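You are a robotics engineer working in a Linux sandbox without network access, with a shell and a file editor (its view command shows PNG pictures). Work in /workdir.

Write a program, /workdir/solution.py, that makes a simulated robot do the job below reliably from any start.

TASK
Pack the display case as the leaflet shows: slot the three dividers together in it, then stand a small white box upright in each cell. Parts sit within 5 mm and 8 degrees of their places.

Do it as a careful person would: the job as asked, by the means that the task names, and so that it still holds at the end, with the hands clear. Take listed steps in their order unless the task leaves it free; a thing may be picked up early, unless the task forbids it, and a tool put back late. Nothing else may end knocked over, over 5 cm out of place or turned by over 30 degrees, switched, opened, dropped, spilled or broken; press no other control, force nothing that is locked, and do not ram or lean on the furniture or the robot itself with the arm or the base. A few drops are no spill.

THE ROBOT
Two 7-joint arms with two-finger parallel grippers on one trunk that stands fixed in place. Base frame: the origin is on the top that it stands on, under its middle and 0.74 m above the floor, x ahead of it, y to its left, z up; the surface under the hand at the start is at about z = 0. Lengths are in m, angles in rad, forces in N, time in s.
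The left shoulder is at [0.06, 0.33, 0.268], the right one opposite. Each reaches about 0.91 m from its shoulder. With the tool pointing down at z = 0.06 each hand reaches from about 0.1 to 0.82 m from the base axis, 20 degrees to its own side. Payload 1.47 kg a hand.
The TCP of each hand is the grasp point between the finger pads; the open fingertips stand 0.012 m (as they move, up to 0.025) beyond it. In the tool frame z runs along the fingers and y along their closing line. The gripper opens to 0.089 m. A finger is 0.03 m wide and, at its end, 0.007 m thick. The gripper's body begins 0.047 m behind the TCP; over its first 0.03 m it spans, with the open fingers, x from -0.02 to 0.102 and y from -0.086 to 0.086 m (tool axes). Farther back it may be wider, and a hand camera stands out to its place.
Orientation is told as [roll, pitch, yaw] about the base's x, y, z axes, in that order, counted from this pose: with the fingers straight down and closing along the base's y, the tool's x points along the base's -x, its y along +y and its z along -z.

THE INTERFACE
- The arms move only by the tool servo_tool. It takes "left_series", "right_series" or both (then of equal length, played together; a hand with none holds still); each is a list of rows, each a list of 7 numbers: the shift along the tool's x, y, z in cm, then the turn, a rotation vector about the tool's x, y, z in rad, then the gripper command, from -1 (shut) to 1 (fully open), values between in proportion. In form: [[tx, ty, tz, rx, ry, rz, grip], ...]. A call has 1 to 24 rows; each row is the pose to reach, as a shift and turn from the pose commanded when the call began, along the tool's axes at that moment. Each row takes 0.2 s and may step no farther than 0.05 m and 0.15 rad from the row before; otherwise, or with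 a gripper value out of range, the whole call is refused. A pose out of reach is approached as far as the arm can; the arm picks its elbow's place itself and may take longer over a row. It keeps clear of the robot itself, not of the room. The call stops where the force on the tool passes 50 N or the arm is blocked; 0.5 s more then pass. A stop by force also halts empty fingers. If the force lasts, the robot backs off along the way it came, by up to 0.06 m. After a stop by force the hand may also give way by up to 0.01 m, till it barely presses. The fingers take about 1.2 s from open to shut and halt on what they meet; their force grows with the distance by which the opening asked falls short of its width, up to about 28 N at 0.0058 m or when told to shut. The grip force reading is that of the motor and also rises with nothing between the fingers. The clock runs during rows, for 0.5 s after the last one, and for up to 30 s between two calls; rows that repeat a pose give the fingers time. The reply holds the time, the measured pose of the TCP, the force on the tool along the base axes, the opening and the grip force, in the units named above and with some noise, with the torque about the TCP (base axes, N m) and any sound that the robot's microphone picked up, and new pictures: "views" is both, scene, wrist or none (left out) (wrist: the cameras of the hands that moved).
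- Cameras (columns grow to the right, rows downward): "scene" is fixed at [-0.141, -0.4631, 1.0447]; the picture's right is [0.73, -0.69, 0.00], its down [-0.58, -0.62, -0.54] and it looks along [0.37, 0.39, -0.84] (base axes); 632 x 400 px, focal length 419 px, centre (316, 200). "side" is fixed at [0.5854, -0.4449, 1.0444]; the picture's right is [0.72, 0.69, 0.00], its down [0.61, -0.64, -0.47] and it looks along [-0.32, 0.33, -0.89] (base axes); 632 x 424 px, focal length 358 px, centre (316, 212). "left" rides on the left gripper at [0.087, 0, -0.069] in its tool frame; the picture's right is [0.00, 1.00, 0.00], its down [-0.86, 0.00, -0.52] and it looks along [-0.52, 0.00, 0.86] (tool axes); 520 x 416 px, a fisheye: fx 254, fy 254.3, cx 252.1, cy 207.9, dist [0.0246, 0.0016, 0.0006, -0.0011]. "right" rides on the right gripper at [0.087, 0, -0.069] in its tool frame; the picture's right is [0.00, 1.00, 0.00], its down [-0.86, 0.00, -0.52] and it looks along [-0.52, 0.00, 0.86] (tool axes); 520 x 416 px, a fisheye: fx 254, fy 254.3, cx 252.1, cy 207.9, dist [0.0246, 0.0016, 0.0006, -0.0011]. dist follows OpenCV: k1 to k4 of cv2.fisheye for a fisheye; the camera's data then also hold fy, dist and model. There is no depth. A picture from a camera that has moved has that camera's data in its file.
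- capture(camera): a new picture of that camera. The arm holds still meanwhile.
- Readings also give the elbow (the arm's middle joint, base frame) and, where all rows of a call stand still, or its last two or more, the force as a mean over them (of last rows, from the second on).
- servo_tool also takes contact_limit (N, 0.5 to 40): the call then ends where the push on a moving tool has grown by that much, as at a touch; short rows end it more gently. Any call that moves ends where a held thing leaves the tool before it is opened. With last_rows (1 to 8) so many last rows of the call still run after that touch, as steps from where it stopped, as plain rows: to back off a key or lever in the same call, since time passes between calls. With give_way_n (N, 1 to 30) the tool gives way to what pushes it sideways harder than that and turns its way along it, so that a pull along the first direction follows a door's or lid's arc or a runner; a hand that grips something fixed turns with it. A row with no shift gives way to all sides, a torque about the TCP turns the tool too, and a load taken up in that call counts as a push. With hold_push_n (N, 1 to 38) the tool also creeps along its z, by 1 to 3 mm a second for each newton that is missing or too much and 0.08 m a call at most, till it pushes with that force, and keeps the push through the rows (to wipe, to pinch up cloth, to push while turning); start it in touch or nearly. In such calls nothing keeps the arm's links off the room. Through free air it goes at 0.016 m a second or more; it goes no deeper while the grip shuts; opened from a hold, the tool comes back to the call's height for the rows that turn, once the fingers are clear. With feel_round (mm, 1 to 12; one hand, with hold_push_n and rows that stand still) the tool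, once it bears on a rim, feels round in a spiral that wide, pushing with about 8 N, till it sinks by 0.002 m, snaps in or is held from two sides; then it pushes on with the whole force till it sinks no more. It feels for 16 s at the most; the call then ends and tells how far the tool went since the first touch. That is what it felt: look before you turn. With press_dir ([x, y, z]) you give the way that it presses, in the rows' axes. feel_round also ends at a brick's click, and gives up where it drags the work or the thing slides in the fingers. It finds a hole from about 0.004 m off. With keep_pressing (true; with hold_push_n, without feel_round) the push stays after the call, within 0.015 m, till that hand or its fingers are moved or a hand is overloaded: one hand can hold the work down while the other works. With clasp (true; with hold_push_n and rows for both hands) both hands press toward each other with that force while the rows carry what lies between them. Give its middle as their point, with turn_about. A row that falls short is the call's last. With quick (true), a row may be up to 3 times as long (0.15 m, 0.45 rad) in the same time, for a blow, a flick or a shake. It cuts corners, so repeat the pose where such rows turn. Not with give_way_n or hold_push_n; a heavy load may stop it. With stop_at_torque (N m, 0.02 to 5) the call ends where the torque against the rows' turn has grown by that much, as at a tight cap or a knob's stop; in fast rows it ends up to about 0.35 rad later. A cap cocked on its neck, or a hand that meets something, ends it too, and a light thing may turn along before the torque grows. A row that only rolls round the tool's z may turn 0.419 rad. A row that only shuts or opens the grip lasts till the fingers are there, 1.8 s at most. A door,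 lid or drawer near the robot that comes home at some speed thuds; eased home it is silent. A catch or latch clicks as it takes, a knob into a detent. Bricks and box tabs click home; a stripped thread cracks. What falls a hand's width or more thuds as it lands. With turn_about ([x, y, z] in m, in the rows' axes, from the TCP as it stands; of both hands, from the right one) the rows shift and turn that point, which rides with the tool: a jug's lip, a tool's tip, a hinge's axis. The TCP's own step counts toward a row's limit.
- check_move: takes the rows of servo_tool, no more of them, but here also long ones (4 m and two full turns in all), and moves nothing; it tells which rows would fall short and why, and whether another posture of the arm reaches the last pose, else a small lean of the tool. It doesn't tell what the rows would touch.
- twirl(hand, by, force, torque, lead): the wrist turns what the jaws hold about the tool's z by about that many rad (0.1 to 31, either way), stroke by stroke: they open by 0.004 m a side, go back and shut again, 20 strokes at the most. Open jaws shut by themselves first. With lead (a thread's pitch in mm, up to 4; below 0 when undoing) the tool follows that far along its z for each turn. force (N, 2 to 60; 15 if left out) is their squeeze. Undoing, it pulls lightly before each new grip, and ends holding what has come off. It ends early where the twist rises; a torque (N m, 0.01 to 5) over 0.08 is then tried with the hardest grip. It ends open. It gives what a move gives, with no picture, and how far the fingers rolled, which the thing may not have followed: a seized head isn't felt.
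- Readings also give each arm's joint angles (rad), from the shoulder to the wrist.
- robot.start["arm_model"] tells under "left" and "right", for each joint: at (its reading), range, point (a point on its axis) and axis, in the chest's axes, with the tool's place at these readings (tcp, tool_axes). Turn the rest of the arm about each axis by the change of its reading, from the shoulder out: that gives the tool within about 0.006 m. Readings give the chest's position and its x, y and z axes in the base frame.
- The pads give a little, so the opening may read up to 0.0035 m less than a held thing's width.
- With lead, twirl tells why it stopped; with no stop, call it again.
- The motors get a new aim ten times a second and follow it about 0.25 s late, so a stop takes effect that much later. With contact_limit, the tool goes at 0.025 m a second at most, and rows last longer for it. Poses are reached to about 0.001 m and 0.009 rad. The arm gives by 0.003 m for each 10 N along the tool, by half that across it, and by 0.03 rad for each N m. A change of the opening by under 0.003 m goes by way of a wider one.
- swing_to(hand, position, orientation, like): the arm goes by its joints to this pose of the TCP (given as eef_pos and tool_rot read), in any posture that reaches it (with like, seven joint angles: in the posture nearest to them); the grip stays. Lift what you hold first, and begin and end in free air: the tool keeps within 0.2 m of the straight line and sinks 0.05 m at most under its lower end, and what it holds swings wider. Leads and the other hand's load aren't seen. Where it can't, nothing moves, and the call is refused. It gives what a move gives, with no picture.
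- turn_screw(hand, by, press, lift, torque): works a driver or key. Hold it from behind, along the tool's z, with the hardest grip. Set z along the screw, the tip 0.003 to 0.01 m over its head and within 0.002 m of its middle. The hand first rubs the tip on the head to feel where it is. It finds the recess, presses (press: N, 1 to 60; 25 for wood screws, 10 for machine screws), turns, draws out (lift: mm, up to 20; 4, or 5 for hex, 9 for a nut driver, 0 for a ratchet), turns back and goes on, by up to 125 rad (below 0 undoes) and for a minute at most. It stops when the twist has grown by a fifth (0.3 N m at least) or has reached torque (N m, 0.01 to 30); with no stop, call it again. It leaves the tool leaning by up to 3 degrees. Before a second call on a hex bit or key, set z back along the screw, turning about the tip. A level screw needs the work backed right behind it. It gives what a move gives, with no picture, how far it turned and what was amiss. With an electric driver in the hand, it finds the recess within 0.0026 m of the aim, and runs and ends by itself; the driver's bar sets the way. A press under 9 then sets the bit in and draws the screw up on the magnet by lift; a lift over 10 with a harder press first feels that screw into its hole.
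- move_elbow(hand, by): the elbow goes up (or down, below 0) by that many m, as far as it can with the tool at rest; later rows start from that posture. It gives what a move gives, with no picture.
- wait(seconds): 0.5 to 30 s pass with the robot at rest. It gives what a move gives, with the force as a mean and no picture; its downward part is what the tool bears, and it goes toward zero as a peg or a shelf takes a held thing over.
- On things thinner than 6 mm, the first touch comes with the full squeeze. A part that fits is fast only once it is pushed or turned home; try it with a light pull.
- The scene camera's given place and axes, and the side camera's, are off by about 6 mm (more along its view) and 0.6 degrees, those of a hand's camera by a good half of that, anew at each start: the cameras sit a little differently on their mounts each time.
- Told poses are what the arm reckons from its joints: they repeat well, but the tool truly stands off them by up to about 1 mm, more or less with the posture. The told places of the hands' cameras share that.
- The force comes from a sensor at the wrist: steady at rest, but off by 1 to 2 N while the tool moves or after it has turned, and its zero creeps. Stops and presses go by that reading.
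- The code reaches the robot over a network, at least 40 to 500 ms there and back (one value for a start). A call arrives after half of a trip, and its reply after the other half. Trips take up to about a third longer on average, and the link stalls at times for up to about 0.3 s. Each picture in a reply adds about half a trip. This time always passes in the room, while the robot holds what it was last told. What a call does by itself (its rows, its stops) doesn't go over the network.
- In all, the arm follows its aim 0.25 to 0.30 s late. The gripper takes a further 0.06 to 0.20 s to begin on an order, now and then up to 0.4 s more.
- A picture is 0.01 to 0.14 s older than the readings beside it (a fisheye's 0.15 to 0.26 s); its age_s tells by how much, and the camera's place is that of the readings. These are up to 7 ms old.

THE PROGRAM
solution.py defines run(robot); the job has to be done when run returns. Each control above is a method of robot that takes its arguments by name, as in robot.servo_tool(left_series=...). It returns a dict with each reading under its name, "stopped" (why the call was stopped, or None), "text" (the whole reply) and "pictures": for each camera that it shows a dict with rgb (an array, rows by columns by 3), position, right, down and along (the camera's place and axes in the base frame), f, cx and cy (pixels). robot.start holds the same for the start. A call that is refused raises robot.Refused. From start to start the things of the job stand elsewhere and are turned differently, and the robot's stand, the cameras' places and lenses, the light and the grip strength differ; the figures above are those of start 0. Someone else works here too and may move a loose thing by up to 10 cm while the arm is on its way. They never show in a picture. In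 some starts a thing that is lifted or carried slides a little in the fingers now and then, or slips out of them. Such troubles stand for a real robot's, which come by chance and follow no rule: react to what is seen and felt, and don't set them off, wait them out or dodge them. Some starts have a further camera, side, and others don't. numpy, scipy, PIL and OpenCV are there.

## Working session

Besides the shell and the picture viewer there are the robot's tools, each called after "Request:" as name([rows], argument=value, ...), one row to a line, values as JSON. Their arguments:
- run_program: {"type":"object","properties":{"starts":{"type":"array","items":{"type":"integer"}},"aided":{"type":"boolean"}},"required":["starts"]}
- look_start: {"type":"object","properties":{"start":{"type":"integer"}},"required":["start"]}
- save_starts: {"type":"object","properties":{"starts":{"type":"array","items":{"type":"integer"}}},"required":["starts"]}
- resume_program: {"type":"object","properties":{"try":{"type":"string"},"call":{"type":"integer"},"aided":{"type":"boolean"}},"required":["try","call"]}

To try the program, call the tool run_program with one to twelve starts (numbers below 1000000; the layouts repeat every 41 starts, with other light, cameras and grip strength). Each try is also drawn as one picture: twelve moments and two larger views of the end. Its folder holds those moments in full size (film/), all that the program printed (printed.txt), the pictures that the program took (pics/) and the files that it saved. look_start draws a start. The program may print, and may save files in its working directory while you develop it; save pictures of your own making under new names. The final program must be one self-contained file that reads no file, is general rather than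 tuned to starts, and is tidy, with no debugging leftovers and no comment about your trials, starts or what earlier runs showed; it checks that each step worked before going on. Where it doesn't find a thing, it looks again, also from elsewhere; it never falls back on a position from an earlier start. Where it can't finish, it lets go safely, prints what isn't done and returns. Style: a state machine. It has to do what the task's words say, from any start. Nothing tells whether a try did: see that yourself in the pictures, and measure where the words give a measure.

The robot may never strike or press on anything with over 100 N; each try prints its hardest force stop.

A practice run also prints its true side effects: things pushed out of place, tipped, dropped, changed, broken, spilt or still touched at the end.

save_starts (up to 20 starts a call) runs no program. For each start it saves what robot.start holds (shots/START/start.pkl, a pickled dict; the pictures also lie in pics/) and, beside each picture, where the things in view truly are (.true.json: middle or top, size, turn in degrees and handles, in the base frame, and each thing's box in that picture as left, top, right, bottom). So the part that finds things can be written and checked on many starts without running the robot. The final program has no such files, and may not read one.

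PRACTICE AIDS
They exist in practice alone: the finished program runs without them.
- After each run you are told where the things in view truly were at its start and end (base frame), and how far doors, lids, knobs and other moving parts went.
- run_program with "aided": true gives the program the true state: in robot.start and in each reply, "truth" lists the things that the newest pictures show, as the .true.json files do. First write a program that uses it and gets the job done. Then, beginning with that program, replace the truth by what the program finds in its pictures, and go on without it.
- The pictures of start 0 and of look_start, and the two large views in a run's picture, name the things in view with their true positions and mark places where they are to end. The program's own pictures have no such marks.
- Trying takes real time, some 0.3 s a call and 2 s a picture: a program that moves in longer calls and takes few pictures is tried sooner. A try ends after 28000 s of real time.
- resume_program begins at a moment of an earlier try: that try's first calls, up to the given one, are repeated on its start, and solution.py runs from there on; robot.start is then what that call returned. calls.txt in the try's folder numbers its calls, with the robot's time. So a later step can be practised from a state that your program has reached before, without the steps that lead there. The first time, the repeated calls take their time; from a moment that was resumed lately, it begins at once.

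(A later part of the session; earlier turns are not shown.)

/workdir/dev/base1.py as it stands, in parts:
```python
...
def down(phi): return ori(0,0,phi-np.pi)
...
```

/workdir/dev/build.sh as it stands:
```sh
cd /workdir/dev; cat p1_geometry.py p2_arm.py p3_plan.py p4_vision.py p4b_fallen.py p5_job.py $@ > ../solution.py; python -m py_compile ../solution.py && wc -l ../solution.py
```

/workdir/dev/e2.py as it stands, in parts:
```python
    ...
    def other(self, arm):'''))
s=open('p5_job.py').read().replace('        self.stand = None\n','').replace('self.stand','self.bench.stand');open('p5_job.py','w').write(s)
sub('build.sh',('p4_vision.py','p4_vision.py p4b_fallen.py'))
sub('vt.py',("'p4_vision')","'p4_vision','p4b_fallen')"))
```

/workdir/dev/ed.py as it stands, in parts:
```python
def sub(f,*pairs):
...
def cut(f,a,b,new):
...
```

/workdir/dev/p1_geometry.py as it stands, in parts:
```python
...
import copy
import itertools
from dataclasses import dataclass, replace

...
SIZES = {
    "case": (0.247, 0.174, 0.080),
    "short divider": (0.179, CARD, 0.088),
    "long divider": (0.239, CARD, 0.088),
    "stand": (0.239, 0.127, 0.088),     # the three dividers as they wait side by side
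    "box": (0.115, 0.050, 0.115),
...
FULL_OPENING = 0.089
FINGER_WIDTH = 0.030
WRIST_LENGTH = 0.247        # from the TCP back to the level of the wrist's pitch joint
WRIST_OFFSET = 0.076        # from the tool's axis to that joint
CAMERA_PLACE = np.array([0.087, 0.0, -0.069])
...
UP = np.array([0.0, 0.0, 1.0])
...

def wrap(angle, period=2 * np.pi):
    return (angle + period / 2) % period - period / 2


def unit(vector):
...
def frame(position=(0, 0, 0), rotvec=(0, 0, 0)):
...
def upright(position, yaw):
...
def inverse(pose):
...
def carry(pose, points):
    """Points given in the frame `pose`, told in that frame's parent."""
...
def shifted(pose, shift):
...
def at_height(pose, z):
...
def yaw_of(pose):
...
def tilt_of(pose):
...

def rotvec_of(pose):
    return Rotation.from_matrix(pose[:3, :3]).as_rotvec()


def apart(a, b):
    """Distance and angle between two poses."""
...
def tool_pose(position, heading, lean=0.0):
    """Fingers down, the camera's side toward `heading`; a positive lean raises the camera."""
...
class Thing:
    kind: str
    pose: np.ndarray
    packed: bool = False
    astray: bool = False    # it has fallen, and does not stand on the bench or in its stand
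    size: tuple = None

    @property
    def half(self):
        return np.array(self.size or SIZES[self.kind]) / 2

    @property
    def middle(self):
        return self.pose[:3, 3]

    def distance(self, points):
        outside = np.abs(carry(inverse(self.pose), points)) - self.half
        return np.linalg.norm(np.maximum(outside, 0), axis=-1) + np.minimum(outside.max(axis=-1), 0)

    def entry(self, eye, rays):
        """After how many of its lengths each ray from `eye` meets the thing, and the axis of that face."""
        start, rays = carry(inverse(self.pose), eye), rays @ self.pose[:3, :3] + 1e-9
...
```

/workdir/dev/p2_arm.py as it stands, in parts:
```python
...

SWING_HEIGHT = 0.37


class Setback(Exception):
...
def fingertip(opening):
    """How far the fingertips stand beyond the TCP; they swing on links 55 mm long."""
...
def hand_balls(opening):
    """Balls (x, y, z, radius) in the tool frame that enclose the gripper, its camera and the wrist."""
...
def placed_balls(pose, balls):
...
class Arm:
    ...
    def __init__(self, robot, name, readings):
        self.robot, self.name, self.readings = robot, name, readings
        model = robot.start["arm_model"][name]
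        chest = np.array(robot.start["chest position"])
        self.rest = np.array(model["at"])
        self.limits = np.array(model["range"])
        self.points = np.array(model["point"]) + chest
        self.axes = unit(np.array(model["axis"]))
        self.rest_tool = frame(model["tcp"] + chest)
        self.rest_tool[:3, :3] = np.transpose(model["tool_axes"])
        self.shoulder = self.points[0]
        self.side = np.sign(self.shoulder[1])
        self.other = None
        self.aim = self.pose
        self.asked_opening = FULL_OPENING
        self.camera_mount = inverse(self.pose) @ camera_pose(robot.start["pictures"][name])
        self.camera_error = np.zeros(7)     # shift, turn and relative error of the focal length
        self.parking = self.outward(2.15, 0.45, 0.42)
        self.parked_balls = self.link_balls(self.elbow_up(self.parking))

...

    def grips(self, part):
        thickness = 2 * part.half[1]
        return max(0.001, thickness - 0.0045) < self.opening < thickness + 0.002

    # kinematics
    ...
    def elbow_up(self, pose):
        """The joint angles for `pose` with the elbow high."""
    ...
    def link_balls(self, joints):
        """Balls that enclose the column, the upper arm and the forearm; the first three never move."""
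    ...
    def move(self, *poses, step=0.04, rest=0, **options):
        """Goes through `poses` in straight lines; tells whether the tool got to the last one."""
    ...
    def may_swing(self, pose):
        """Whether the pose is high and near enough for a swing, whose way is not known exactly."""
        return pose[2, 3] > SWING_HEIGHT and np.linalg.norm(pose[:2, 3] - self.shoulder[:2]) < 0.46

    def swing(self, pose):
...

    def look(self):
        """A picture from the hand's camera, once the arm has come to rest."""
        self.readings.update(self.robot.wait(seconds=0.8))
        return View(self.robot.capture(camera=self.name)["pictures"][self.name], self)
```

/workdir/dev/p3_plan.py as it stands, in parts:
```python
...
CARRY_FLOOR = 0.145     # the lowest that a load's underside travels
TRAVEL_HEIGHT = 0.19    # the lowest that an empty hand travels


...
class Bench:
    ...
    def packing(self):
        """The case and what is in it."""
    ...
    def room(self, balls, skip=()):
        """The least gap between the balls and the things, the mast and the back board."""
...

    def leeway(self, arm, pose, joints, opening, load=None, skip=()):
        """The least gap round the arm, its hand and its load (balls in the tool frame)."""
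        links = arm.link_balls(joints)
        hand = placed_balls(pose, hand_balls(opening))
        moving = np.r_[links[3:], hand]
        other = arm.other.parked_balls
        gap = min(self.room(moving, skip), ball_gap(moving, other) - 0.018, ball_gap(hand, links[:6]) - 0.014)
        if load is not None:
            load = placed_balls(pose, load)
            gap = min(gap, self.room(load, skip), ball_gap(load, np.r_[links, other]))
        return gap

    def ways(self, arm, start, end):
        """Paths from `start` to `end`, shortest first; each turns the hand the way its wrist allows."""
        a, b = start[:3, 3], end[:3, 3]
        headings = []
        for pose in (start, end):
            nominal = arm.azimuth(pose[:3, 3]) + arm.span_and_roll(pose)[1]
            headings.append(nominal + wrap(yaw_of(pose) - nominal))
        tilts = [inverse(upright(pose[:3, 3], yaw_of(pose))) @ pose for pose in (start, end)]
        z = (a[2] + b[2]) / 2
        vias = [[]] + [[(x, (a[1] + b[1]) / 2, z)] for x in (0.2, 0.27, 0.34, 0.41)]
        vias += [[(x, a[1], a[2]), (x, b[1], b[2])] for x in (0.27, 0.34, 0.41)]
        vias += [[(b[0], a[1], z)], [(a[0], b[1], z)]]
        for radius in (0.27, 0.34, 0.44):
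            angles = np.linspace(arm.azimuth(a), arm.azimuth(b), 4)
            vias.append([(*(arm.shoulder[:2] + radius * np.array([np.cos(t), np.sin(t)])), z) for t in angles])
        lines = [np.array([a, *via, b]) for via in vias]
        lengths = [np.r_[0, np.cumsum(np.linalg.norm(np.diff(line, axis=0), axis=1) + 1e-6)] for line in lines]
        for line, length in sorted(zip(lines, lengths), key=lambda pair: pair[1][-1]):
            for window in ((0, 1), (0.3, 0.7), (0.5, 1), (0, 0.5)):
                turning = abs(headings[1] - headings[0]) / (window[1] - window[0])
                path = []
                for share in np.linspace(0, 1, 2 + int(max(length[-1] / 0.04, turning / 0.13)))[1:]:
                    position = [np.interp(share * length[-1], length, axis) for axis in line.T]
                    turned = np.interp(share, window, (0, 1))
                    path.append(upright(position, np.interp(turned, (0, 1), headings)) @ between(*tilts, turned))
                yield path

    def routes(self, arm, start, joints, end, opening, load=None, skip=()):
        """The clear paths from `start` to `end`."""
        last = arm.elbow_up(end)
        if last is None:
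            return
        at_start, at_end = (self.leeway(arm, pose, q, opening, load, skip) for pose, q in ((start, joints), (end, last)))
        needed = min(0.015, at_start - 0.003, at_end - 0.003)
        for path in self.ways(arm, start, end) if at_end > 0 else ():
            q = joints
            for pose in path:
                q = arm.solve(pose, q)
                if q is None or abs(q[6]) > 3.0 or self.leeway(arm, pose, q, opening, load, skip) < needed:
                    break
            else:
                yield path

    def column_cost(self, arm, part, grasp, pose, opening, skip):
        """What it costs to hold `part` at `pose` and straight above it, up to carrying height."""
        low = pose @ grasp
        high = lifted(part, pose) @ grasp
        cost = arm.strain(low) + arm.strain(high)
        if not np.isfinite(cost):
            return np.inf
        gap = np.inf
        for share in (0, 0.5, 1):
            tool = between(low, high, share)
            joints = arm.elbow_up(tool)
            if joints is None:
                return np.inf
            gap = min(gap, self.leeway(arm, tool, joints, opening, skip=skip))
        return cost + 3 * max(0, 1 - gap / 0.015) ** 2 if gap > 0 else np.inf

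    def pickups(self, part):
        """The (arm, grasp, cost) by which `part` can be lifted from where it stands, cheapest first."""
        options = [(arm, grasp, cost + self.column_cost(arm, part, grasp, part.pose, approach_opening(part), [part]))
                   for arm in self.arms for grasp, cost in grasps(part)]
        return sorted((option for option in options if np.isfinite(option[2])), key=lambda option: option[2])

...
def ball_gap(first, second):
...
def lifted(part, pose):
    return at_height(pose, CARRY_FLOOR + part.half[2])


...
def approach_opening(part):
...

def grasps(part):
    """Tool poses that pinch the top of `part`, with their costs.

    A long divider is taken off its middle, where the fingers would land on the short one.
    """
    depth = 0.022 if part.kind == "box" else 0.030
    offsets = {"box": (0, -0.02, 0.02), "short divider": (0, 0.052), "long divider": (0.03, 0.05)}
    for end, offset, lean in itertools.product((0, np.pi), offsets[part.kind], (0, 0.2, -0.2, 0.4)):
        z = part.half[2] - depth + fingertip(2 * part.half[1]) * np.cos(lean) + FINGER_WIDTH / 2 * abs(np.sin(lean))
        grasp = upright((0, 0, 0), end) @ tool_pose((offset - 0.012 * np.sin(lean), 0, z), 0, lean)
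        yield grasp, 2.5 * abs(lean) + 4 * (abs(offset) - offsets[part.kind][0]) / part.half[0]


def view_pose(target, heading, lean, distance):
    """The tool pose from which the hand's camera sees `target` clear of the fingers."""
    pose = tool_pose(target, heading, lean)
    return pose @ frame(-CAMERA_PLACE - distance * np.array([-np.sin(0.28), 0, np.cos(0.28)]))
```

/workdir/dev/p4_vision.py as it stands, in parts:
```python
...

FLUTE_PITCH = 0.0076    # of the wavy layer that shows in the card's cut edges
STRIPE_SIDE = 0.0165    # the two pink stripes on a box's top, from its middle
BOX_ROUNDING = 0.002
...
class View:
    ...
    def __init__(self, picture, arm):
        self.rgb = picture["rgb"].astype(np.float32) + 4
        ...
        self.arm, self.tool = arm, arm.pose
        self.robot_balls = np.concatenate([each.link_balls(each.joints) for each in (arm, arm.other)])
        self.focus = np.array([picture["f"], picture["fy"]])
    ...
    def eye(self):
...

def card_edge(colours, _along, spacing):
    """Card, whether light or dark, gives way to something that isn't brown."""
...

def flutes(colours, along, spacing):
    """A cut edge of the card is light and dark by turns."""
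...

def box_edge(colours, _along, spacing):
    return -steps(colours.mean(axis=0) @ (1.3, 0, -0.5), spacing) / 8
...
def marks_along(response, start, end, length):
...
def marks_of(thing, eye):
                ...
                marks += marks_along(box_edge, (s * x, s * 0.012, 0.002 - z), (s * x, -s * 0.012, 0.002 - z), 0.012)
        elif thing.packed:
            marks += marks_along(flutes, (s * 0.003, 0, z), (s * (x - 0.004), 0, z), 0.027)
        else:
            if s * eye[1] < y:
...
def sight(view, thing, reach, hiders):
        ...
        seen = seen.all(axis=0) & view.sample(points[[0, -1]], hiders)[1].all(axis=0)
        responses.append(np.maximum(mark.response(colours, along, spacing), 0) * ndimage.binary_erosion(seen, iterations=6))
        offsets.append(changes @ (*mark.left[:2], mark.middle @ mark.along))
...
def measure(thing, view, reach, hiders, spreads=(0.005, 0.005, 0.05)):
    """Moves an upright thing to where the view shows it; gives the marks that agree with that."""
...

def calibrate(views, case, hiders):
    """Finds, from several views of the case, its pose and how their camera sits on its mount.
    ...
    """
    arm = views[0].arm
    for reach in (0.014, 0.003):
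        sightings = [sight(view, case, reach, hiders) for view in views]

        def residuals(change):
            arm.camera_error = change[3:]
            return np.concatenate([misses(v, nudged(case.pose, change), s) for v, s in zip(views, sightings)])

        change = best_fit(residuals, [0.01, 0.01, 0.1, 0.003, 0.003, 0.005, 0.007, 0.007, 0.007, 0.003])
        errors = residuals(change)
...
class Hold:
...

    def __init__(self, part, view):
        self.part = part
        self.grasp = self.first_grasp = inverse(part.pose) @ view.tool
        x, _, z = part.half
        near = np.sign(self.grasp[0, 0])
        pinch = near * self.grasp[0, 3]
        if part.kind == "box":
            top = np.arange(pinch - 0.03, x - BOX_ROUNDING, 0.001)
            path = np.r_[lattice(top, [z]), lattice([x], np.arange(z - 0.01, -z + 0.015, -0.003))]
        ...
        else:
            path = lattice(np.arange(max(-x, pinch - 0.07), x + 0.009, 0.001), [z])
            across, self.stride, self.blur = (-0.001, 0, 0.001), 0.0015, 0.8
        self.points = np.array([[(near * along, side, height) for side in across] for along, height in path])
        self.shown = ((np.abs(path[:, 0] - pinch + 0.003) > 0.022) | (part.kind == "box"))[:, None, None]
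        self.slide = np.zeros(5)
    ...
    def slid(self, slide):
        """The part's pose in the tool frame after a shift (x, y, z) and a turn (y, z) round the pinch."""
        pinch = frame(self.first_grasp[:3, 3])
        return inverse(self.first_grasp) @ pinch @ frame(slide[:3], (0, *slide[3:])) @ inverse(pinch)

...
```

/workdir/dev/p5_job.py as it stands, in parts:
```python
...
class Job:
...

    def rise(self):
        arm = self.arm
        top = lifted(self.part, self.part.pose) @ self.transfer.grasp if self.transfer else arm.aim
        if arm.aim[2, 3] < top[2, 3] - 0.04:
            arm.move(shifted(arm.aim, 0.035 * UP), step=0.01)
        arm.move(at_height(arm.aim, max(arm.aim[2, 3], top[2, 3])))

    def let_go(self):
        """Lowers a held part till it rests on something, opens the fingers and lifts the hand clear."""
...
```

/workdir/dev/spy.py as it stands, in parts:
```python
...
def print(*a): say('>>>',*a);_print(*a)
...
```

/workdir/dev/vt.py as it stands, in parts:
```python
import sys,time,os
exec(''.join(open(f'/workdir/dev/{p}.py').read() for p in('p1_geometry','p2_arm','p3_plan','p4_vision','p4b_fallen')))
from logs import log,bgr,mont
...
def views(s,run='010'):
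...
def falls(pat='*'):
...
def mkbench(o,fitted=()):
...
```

```bash
cd /workdir/dev; cat > e4.py <<'E'
from ed import *
sub('p1_geometry.py',('''def rotvec_of(pose):''','''def heading_of(tool):
    """Where the camera's side of a tool would point if its fingers were swung straight down."""
    return np.arctan2(tool[1, 0] + tool[0, 1], tool[0, 0] - tool[1, 1])


def slant_of(tool):
    return np.pi - tilt_of(tool)


def turned_about(point, rotvec):
    return frame(point, rotvec) @ frame(-np.array(point))


def backed_off(tool, distance):
    return tool @ frame((0, 0, -distance))


def rotvec_of(pose):'''))
sub('p2_arm.py',('''        self.other = None
''','''        self.other = self.hold = None
'''),('''        self.parked_balls =''','''        self.gate = self.outward(0.4, 0.33, 0.43)   # on the way there, clear of the other hand
        self.parked_balls ='''),
('''    def grips(self, part):
        thickness = 2 * part.half[1]
        return max(0.001, thickness - 0.0045) < self.opening < thickness + 0.002
''','''    @property
    def parked(self):
        return apart(self.pose, self.parking)[0] < 0.02

    def grips(self, width, spare=0.002):
        return max(0.001, width - 0.0045) < self.opening < width + spare
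'''),('''        return pose[2, 3] > SWING_HEIGHT and np.linalg.norm(pose[:2, 3] - self.shoulder[:2]) < 0.46
''','''        near = np.linalg.norm(pose[:2, 3] - self.shoulder[:2]) < 0.46
        aside = self.side * pose[1, 3] > 0.42
        return pose[2, 3] > SWING_HEIGHT and near and slant_of(pose) < 0.8 and (aside or self.other.parked)
'''),('''    def look(self):''','''    def rise(self):
        """Goes straight up till the hand is clear of what stands on the bench."""
        balls = placed_balls(self.aim, hand_balls(self.opening))
        rise = HAND_FLOOR - (balls[:, 2] - balls[:, 3]).min()
        if rise > 0.005:
            self.move(shifted(self.aim, rise * UP), step=0.02)

    def look(self):'''),('SWING_HEIGHT = 0.37\n','SWING_HEIGHT = 0.37\nHAND_FLOOR = 0.19       # the lowest that any part of an empty hand travels\n'))
sub('p3_plan.py',('''    def leeway(self, arm, pose, joints, opening, load=None, skip=()):
        """The least gap round the arm, its hand and its load (balls in the tool frame)."""''','''    def leeway(self, arm, pose, joints, opening, other, load=None, skip=()):
        """The least gap round the arm, its hand and its load (balls in the tool frame); `other` is the other arm."""'''),
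('''        other = arm.other.parked_balls
''',''),('joints, opening, skip=skip))','joints, opening, arm.other.parked_balls, skip=skip))'),
('wrap(yaw_of(pose) - nominal)','wrap(heading_of(pose) - nominal)'),('upright(pose[:3, 3], yaw_of(pose)))','upright(pose[:3, 3], heading_of(pose)))'),
('''        last = arm.elbow_up(end)
''','''        last, other = arm.elbow_up(end), arm.other.balls()
'''),('''(self.leeway(arm, pose, q, opening, load, skip) for pose, q in ((start, joints), (end, last)))''','''(self.leeway(arm, pose, q, opening, other, load, skip)
                            for pose, q in ((start, joints), (end, last)))'''),
('self.leeway(arm, pose, q, opening, load, skip) < needed','self.leeway(arm, pose, q, opening, other, load, skip) < needed'),
('''        lines = [np.array([a''','''        for top in (max(a[2], b[2]), 0.36):
            vias.append([(*a[:2], max(a[2], top)), (*b[:2], max(b[2], top))])
        lines = [np.array([a'''),
('''    return at_height(pose, CARRY_FLOOR + part.half[2])''','''    return at_height(pose, CARRY_FLOOR + np.abs(pose[2, :3]) @ part.half)'''))
cut('p3_plan.py','def grasps(part):','def view_pose(','''def width_in(part, grasp):
    return 2 * part.half[np.abs(grasp[:3, 1]).argmax()]


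def pinch(part, end, offset, lean, edge=0):
    """The tool's pose in the part's frame for a pinch on its top, or on the edge so many quarter turns on."""
    depth = 0.022 if part.kind == "box" else 0.030
    beyond = fingertip(2 * part.half[1]) * np.cos(lean) + FINGER_WIDTH / 2 * abs(np.sin(lean))
    position = (offset - 0.012 * np.sin(lean), 0, part.half[0 if edge % 2 else 2] - depth + beyond)
    return frame(rotvec=(0, edge * np.pi / 2, 0)) @ upright((0, 0, 0), end) @ tool_pose(position, 0, lean)


def grasps(part, offsets):
    """Pinches on the top of `part`, with their costs; the first of the offsets is the best."""
    for end, offset, lean in itertools.product((0, np.pi), offsets[part.kind], (0, 0.2, -0.2, 0.4, -0.4)):
        yield pinch(part, end, offset, lean), 2.5 * abs(lean) + 1.2 * (offset != offsets[part.kind][0])


def suits_packing(part, grasp):
    """Whether the part can be lowered into the case in this grasp."""
    x, _, z = carry(grasp, (0, 0, fingertip(2 * part.half[1])))
    least = 0.02 if part.kind == "long divider" else 0
    return slant_of(grasp) < 0.5 and least <= abs(x) < part.half[0] - 0.025 and 0.007 < part.half[2] - z < 0.042


''')
sub('p3_plan.py',('in grasps(part)]','in grasps(part, PICKING_OFFSETS)]'),('''TRAVEL_HEIGHT = 0.19    # the lowest that an empty hand travels
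''','''# A long divider is held off its middle, where the fingers would land on the short one.
PICKING_OFFSETS = {"box": (0, -0.02, 0.02), "short divider": (0, 0.02), "long divider": (0.03, 0.05)}
TAKING_OFFSETS = {"box": (0, -0.02, 0.02), "short divider": (0, -0.03, 0.03, -0.055, 0.055),
                  "long divider": (0.03, -0.03, 0.055, -0.055)}
'''))
sub('p4_vision.py',('np.concatenate([each.link_balls(each.joints) for each in (arm, arm.other)])','np.r_[arm.link_balls(arm.joints), arm.other.balls()]'),
('''    def __init__(self, part, view):
        self.part = part
        self.grasp = self.first_grasp = inverse(part.pose) @ view.tool
''','''    def __init__(self, part, grasp):
        self.part, self.grasp, self.width = part, grasp, width_in(part, grasp)

    def watch(self, view):
        """Takes note of the pattern of the part, which is upright and pinched at its top."""
        part = self.part
        part.pose = view.tool @ inverse(self.grasp)
        measure(part, view, 0.004, [], (0.002, 0.002, 0.0002))
        self.grasp = self.first_grasp = inverse(part.pose) @ view.tool
'''),('''        pinch = near * self.grasp[0, 3]''','''        held_at = near * self.grasp[0, 3]'''),('arange(pinch - 0.03','arange(held_at - 0.03'),('-x, pinch - 0.07','-x, held_at - 0.07'),('- pinch + 0.003','- held_at + 0.003'),
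('''        pinch = frame(self.first_grasp[:3, 3])
        return inverse(self.first_grasp) @ pinch @ frame(slide[:3], (0, *slide[3:])) @ inverse(pinch)''','''        return inverse(self.first_grasp) @ frame(slide[:3]) @ turned_about(self.first_grasp[:3, 3], (0, *slide[3:]))'''),
('''        elif thing.packed:
            marks += marks_along(flutes, (s * 0.003, 0, z), (s * (x - 0.004), 0, z), 0.027)
''',''),('''FLUTE_PITCH = 0.0076    # of the wavy layer that shows in the card's cut edges
''',''),
('''def calibrate(views, case, hiders):''','''def calibrate(views, case, hiders, camera_spreads):'''),
('''    arm = views[0].arm
''','''    arm = views[0].arm
    known_error = arm.camera_error
'''),('arm.camera_error = change[3:]','arm.camera_error = known_error + change[3:]'),
('[0.01, 0.01, 0.1, 0.003, 0.003, 0.005, 0.007, 0.007, 0.007, 0.003]','[0.01, 0.01, 0.1, *camera_spreads]'))
cut('p4_vision.py','def flutes(','def box_edge(','')
s=open('p4_vision.py').read().replace('colours, _along, spacing','colours, spacing').replace('response(colours, along, spacing)','response(colours, spacing)');open('p4_vision.py','w').write(s)
sub('build.sh',('p3_plan.py','p3_plan.py p3b_rescue.py'));sub('vt.py',("'p3_plan',","'p3_plan','p3b_rescue',"))
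E
python e4.py
cat > p3b_rescue.py <<'E'

# ------------------------------------------------------------------------------ planning for fallen parts

SPAN_ROLL = 0.1         # of the hand, so that one finger comes down beside a flat divider before the other
TIPPING_LEAN = 0.35     # of the two hands that tip a box up, away from it
TIPPING_LEVEL = 0.039   # where their fingertips touch the lying box
TIPPED_FREE = 0.8       # from this angle on, the bench holds the box's foot without the second hand
TIPPED_UP = 1.36        # from this one, it settles by its own weight
STANDOFF = 0.08


@dataclass
class Seizure:
    """One way to take a part as it lies."""
    grasp: np.ndarray   # the tool's pose in the part's frame once the fingers have shut
    reach: np.ndarray   # its pose there as the fingers arrive
    opening: float
    cost: float
    first: int = 0      # where the fingers span a divider's height: the side of the one that leads
    arm: Arm = None

    @property
    def key(self):
        return tuple(self.reach.round(3).flat)


def seizures(part):
    """Pinches on all four edges, also somewhat askew, and for a divider spans across either face."""
    x, y, z = part.half
    for edge, end, lean in itertools.product(range(4), (0, np.pi), (0, 0.35, -0.35, 0.7, -0.7)):
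        offsets = np.arange(0.01, (z if edge % 2 else x) - 0.008, 0.02)
        for offset in (*offsets, *-offsets):
            grasp = pinch(part, end, offset, lean, edge)
            cost = 0.7 * abs(lean) + 0.5 * abs(offset) / x + 1.2 * (not suits_packing(part, grasp))
            for skew in (0, 0.25, -0.25, 0.5, -0.5):
                opening = min(2 * y / np.cos(skew) + 0.03 * abs(skew) + 0.016, FULL_OPENING)
                yield Seizure(grasp, grasp @ turned_about((0, 0, 0.012), (skew, 0, 0)), opening, cost + 2.5 * abs(skew))
    offsets = np.arange(-0.1, 0.11, 0.02) if part.kind != "box" else np.zeros(0)
    for face, end, lean, first in itertools.product((-1, 1), (0, np.pi), (0, 0.35, -0.35), (-1, 1)):
        for offset in offsets[np.abs(offsets) < x - 0.018]:
            tips = frame((offset, 0, 0), (face * np.pi / 2, 0, 0)) @ tool_pose((0, 0, 0), end, lean)
            rolled = tips @ frame((0, first * 0.005, 0)) @ turned_about((0, first * z, 0), (first * SPAN_ROLL, 0, 0))
            tip = fingertip(FULL_OPENING)
            yield Seizure(backed_off(tips, tip - 0.003), backed_off(rolled, tip + 0.004), FULL_OPENING,
                          1.8 + 20 * abs(offset) + 2 * abs(lean), first)


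def way_in(reach):
    """The poses by which the hand comes down to `reach`, the last stretch along its fingers."""
    before = backed_off(reach, 0.04)
    return [at_height(before, max(before[2, 3] + 0.03, HAND_FLOOR + 0.04)), before, reach]


def swept_hand(poses, opening):
    balls = hand_balls(opening)
    return np.concatenate([placed_balls(shifted(a, share * (b - a)[:3, 3]), balls)
                           for a, b in zip(poses, poses[1:]) for share in (0, 0.15, 0.35, 0.6, 0.8)])


@dataclass
class Tipping:
    """Two hands tip a lying box up: one backs its foot while the other lifts the opposite face."""
    hinge: np.ndarray   # on the edge that stays on the bench, with x toward the face that rises
    backer: Arm
    turns: tuple        # of the backing and the lifting hand, from the hinge's x

    def tool(self, lifts, angle):
        """The pose of the backing or the lifting hand when the box has risen by `angle`."""
        length, thickness, _ = SIZES["box"]
        outward = 1 if lifts else -1
        overhang = (thickness - TIPPING_LEVEL) * np.tan(max(0, angle - TIPPING_LEAN))
        touch = carry(frame(rotvec=(0, -angle, 0)), (length if lifts else -overhang, 0, TIPPING_LEVEL))
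        hand = tool_pose((outward * FINGER_THICKNESS, 0, fingertip(0)), self.turns[lifts])
        return self.hinge @ frame(touch, (0, outward * TIPPING_LEAN, 0)) @ hand

    def start(self, lifts):
        return shifted(self.tool(lifts, 0), (0.008 if lifts else -0.005) * self.hinge[:3, 0])

    @property
    def backers_exit(self):
        return shifted(self.tool(False, TIPPED_FREE), -0.045 * self.hinge[:3, 0] + 0.02 * UP)


class Rescue:
    """Works out how to get a fallen part back into a grasp that suits packing."""

    def __init__(self, bench, part):
        self.bench, self.part = bench, part
        solids = bench.solids([part])
        self.to_solids = np.array([inverse(solid.pose)[:3] for solid in solids])
        self.halves = np.array([solid.half for solid in solids])

    def gap(self, balls):
        """The least gap between the balls and the bench with all that is on it."""
        local = self.to_solids[..., :3] @ balls[:, :3].T + self.to_solids[..., 3:]
        outside = np.maximum(np.abs(local) - self.halves[..., None], 0)
        distances = np.minimum(np.sqrt((outside ** 2).sum(axis=1).min(axis=0)), balls[:, 2])
        return min((distances - balls[:, 3]).min(), self.bench.room(balls, self.bench.things))

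    def tightness(self, poses, opening):
        gap = self.gap(swept_hand(poses, opening))
        return max(0, 1 - gap / 0.008) if gap > 0.0015 else np.inf

    def strain(self, poses):
        """What it costs the arms to take up their poses ({arm: pose}); infinite where a link would touch."""
        cost = sum(arm.strain(pose) for arm, pose in poses.items())
        links = {arm: arm.parked_balls for arm in self.bench.arms}
        for arm, pose in poses.items():
            joints = arm.elbow_up(pose) if np.isfinite(cost) else None
            if joints is None or abs(joints[6]) > 2.9:
                return np.inf
            links[arm] = arm.link_balls(joints)
        for arm, pose in poses.items():
            hand = placed_balls(pose, hand_balls(0.05))
            gap = min(self.gap(links[arm][3:]) - 0.01, ball_gap(hand, links[arm][:6]) - 0.014,
                      ball_gap(np.r_[links[arm], hand], links[arm.other]) - 0.018)
            cost += max(0, 1 - gap / 0.04) if gap > 0 else np.inf
        return cost

    def easiest_arm(self, poses):
        """(cost, arm) for the arm that goes through the poses most easily."""
        return min(((max(self.strain({arm: pose}) for pose in poses), arm) for arm in self.bench.arms), key=first_of)

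    def seizure(self, pose, barred):
        """The best way to take the part if it lies at `pose`, or None."""
        options = [(option.cost + slant_of(pose @ option.reach) * (2.5 if option.first else 1), option)
                   for option in self.seizures if (pose @ option.reach)[2, 2] < 0.1 and option.key not in barred]
        best, least = None, np.inf
        for cost, option in sorted(options, key=first_of):
            if cost > least - 0.2:
                break
            reach = pose @ option.reach
            shut = (pose @ option.grasp @ frame((0, -0.007 * option.first, -0.007))) if option.first else reach
            path = [*way_in(reach), shut, shifted(shut, 0.1 * UP)]
            cost += self.tightness(path, option.opening)
            if cost < least and (suits_packing(self.part, option.grasp) or self.takeovers(option.grasp)):
                strain, arm = self.easiest_arm([path[0], reach])
                if cost + strain < least:
                    best, least = replace(option, arm=arm), cost + strain
        return best

    @functools.cached_property
    def seizures(self):
        return list(seizures(self.part))

    def takeovers(self, given):
        """The grasps, with their costs, in which the other hand can take the part out of the grasp `given`."""
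        giver = placed_balls(given, hand_balls(min(width_in(self.part, given) + 0.016, FULL_OPENING)))
        taker = hand_balls(approach_opening(self.part))
        gaps = [(grasp, cost, ball_gap(giver, placed_balls(grasp, taker))) for grasp, cost in grasps(self.part, TAKING_OFFSETS)]
        return [(grasp, cost + 4 * max(0, 1 - gap / 0.03)) for grasp, cost, gap in gaps if gap > 0.012]

    def meeting(self, giver, given, taken):
        """The pose in mid-air at which both arms best reach their grasps on the part, or None."""
        wrists = [backed_off(grasp, WRIST_LENGTH)[:3, 3] for grasp in (given, taken)]
        left = giver.side * unit(wrists[0] - wrists[1])
        ahead = unit(np.cross(left, wrists[0] + wrists[1] + 1e-4))
        level = np.eye(4)
        level[:3, :3] = ahead, left, np.cross(ahead, left)
        options = []
        for x, pitch, yaw in itertools.product((0.33, 0.27), np.arange(-3, 3.1, 0.4), (0, -0.35, 0.35)):
            pose = upright((x, 0, 0.37), yaw) @ frame(rotvec=(0, pitch, 0)) @ level
            tools = {giver: pose @ given, giver.other: pose @ taken}
            options.append((sum(slant_of(tool) - 0.5 * tool[0, 2] for tool in tools.values()) + abs(yaw), pose, tools))
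        best, least = None, np.inf
        for cost, pose, tools in sorted(options, key=first_of):
            if cost < least:
                waiting = {arm: backed_off(tool, STANDOFF) for arm, tool in tools.items()}
                cost += self.strain(tools) + self.strain(waiting) + self.tightness([*tools.values()] * 2, 0.05)
                if cost < least:
                    best, least = pose, cost
        return best

    def tipping(self, pose, barred):
        """The best way to tip the box up if it lies flat on the bench at `pose`, or None."""
        if self.part.kind != "box" or pose[2, 3] > self.part.half[1] + 0.005:
            return None
        options = []
        for quarter, backer, *turns in itertools.product(range(4), self.bench.arms, *[(-np.pi / 2, np.pi / 2)] * 2):
            yaw = np.arctan2(pose[1, 2], pose[0, 2]) + quarter * np.pi / 2
            way = Tipping(upright((*pose[:2, 3], 0), yaw) @ frame((-self.part.half[0], 0, 0)), backer, tuple(turns))
            backing = [*way_in(way.start(False)), way.tool(False, TIPPED_FREE), way.backers_exit]
            lifting = [*way_in(way.start(True)), way.tool(True, TIPPED_FREE), way.tool(True, TIPPED_UP)]
            cost = 1.5 * (quarter > 0) + sum(self.tightness(path + path[-1:], 0) for path in (backing, lifting))
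            for pair in zip(backing, lifting):
                if np.isfinite(cost):
                    cost += self.strain(dict(zip((backer, backer.other), pair))) / len(backing)
            if np.isfinite(cost) and (backer, way.turns) not in barred:
                options.append((cost, way))
        return min(options, key=first_of, default=(0, None))[1]

    def drag(self, barred):
        """(arm, first and last tool pose) to drag the part to where it can be taken, or toward open ground."""
        part, options = self.part, []
        skin = np.c_[carry(part.pose, part.skin()) + 0.008 * UP, np.zeros(len(part.skin()))]
        snug = min(0.004, self.gap(skin) - 0.0005)
        for angle in np.arange(0, 2 * np.pi, np.pi / 6):
            for count in range(1, 49):
                shift = 0.005 * count * np.array([np.cos(angle), np.sin(angle), 0])
                if self.gap(skin + (*shift, 0)) < (snug if count < 4 else 0.004) or (part.middle + shift)[0] < 0.05:
                    break
                if count in (6, 12, 20, 32, 48):
                    options.append((count + 20 * np.linalg.norm(part.middle[:2] + shift[:2] - (0.3, 0)), shift))
        strokes = []
        for _, shift in sorted(options, key=first_of):
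            stroke, pose = self.stroke(shift), shifted(part.pose, 0.85 * shift)
            if stroke and (self.tipping(pose, barred) or self.seizure(pose, barred)):
                return stroke
            strokes += [stroke] if stroke else []
        return min(strokes, key=lambda stroke: np.linalg.norm(stroke[2][:2, 3] - (0.3, 0)), default=None)

    def stroke(self, shift):
        """(arm, first and last tool pose) to move the part by `shift` with the shut fingers on its upper face."""
        part, options = self.part, []
        face = np.abs(part.pose[2, :3] / part.half).argmax()
        middle = part.middle + part.pose[:3, face] * np.sign(part.pose[2, face]) * part.half[face]
        for share, heading in itertools.product((0, -0.5, 0.5), np.arange(0, 2 * np.pi, np.pi / 3)):
            start = tool_pose(middle + share * part.half[0] * part.pose[:3, 0] + fingertip(0) * UP, heading)
            path = [*way_in(start)[:2], shifted(start, 0.003 * UP), shifted(start, shift + 0.003 * UP)]
            if not (share and options) and np.isfinite(self.tightness([*path, way_in(path[-1])[0]], 0)):
                cost, arm = self.easiest_arm([path[0], path[-1]])
                options += [(cost, (arm, start, shifted(start, shift)))] if np.isfinite(cost) else []
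        return min(options, key=first_of, default=(0, None))[1]

E
python - <<'E'
from ed import *
sub('p1_geometry.py',('import itertools\n','import functools\nimport itertools\n'),('FINGER_WIDTH = 0.030\n','FINGER_WIDTH = 0.030\nFINGER_THICKNESS = 0.007\n'),('def wrap(angle','def first_of(items):\n    return items[0]\n\n\ndef wrap(angle'))
E
cat > t_g1.py <<'E'
from vt import *
import pickle
res=pickle.load(open('/workdir/data/fits.pkl','rb'))
for o in [o for o in falls() if o['n']==6][int(sys.argv[1])::2]:
    key=(o['s'],o['i']);B=mkbench(o);F=[v for k,v in res.items() if k[0]==o['s'] and k[1]<o['i']]
    B.things=[t for t in B.things if not(t.packed and any(np.linalg.norm(t.middle-f.middle)<.02 for f in F))]
    p=res[key];B.things.append(p);B.arms[1].other,B.arms[0].other=B.arms;t0=time.time()
    R=Rescue(B,p);s=R.seizure(p.pose,set())
    if s:
        r=f"{'span' if s.first else 'pinch'} {s.cost:.1f} slant {slant_of(p.pose@s.reach):.1f}"
        if not suits_packing(p,s.grasp):
            g,c=min(R.takeovers(s.grasp),key=lambda t:t[1]);r+=f' take {c:.1f} meet {R.meeting(s.arm,s.grasp,g) is not None}'
    else:
        if p.kind=='box': B.things=[t for t in B.things if t.packed or t.kind!='box' or t is p]
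        R=Rescue(B,p);t=R.tipping(p.pose,set())
        if t: r=f'tip {t.hinge[:3,0]@p.pose[:3,2]:.0f}'
        else: d=R.drag(set());r='drag '+str(d and (d[2]-d[1])[:2,3])
    print(*key,p.kind[:3],'z%.0f'%(p.middle[2]*1e3),r,'%.0fs'%(time.time()-t0))
E
export OMP_NUM_THREADS=1 OPENBLAS_NUM_THREADS=1; (timeout 550 python -u t_g1.py 0 > /tmp/g0 2>&1 & timeout 550 python -u t_g1.py 1 >/tmp/g1 2>&1; wait); paste -d'|' /tmp/g0 /tmp/g1
```

```text
82 43 box z25 tip -0 1s|82 60 box z25 tip 1 1s
82 77 box z27 tip 0 1s|83 21 sho z53 pinch 0.1 slant 0.1 0s
83 31 lon z98 pinch 0.4 slant 0.1 0s|83 42 lon z72 pinch 1.6 slant 0.9 2s
83 52 box z56 pinch 1.3 slant 0.0 take 0.0 meet True 0s|83 62 box z137 pinch 0.1 slant 0.0 0s
83 73 box z25 drag [ 0.05 -0.09] 10s|85 41 box z143 pinch 0.1 slant 0.2 0s
85 238 box z25 drag [ 0.05 -0.03] 9s|85 249 box z147 pinch 0.1 slant 0.2 0s
85 364 box z115 pinch 2.1 slant 1.3 take 0.0 meet True 0s|86 43 box z57 pinch 1.3 slant 0.0 take 0.0 meet True 0s
86 60 box z148 pinch 0.1 slant 0.0 0s|86 280 box z24 tip -0 1s
86 290 box z38 pinch 1.1 slant 1.1 0s|86 300 box z25 tip 1 1s
89 41 box z25 tip -0 1s|89 58 box z145 pinch 0.3 slant 0.2 0s
89 198 box z57 pinch 1.3 slant 0.0 take 0.0 meet True 0s|91 56 box z25 drag [-0.03 -0.01] 9s
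92 29 lon z20 pinch 1.6 slant 0.7 0s|92 45 box z25 tip -0 1s
92 55 box z58 pinch 1.3 slant 0.0 take 0.0 meet True 0s|92 69 box z63 pinch 1.3 slant 0.1 take 0.0 meet True 0s
93 21 sho z61 pinch 1.3 slant 0.9 take 0.0 meet True 0s|93 31 lon z55 span 2.5 slant 0.1 take 1.5 meet True 0s
93 41 lon z56 pinch 1.2 slant 1.1 take 0.0 meet True 0s|93 51 box z78 pinch 0.3 slant 0.0 0s
93 61 box z136 pinch 0.1 slant 0.0 0s|94 21 sho z93 pinch 0.3 slant 0.1 0s
94 31 lon z58 span 1.8 slant 0.4 take 1.8 meet True 1s|94 41 lon z68 pinch 1.2 slant 1.2 take 0.0 meet True 1s
94 54 box z57 pinch 1.3 slant 0.0 take 0.0 meet True 0s|94 64 box z25 tip 1 1s
94 74 box z64 pinch 1.3 slant 1.1 take 0.0 meet True 0s|96 22 sho z90 pinch 0.1 slant 0.6 0s
98 38 lon z46 pinch 0.9 slant 0.1 0s|98 48 box z107 pinch 0.3 slant 0.4 0s
98 58 box z57 pinch 1.3 slant 0.0 take 0.0 meet True 0s|98 68 box z26 tip -0 1s
```

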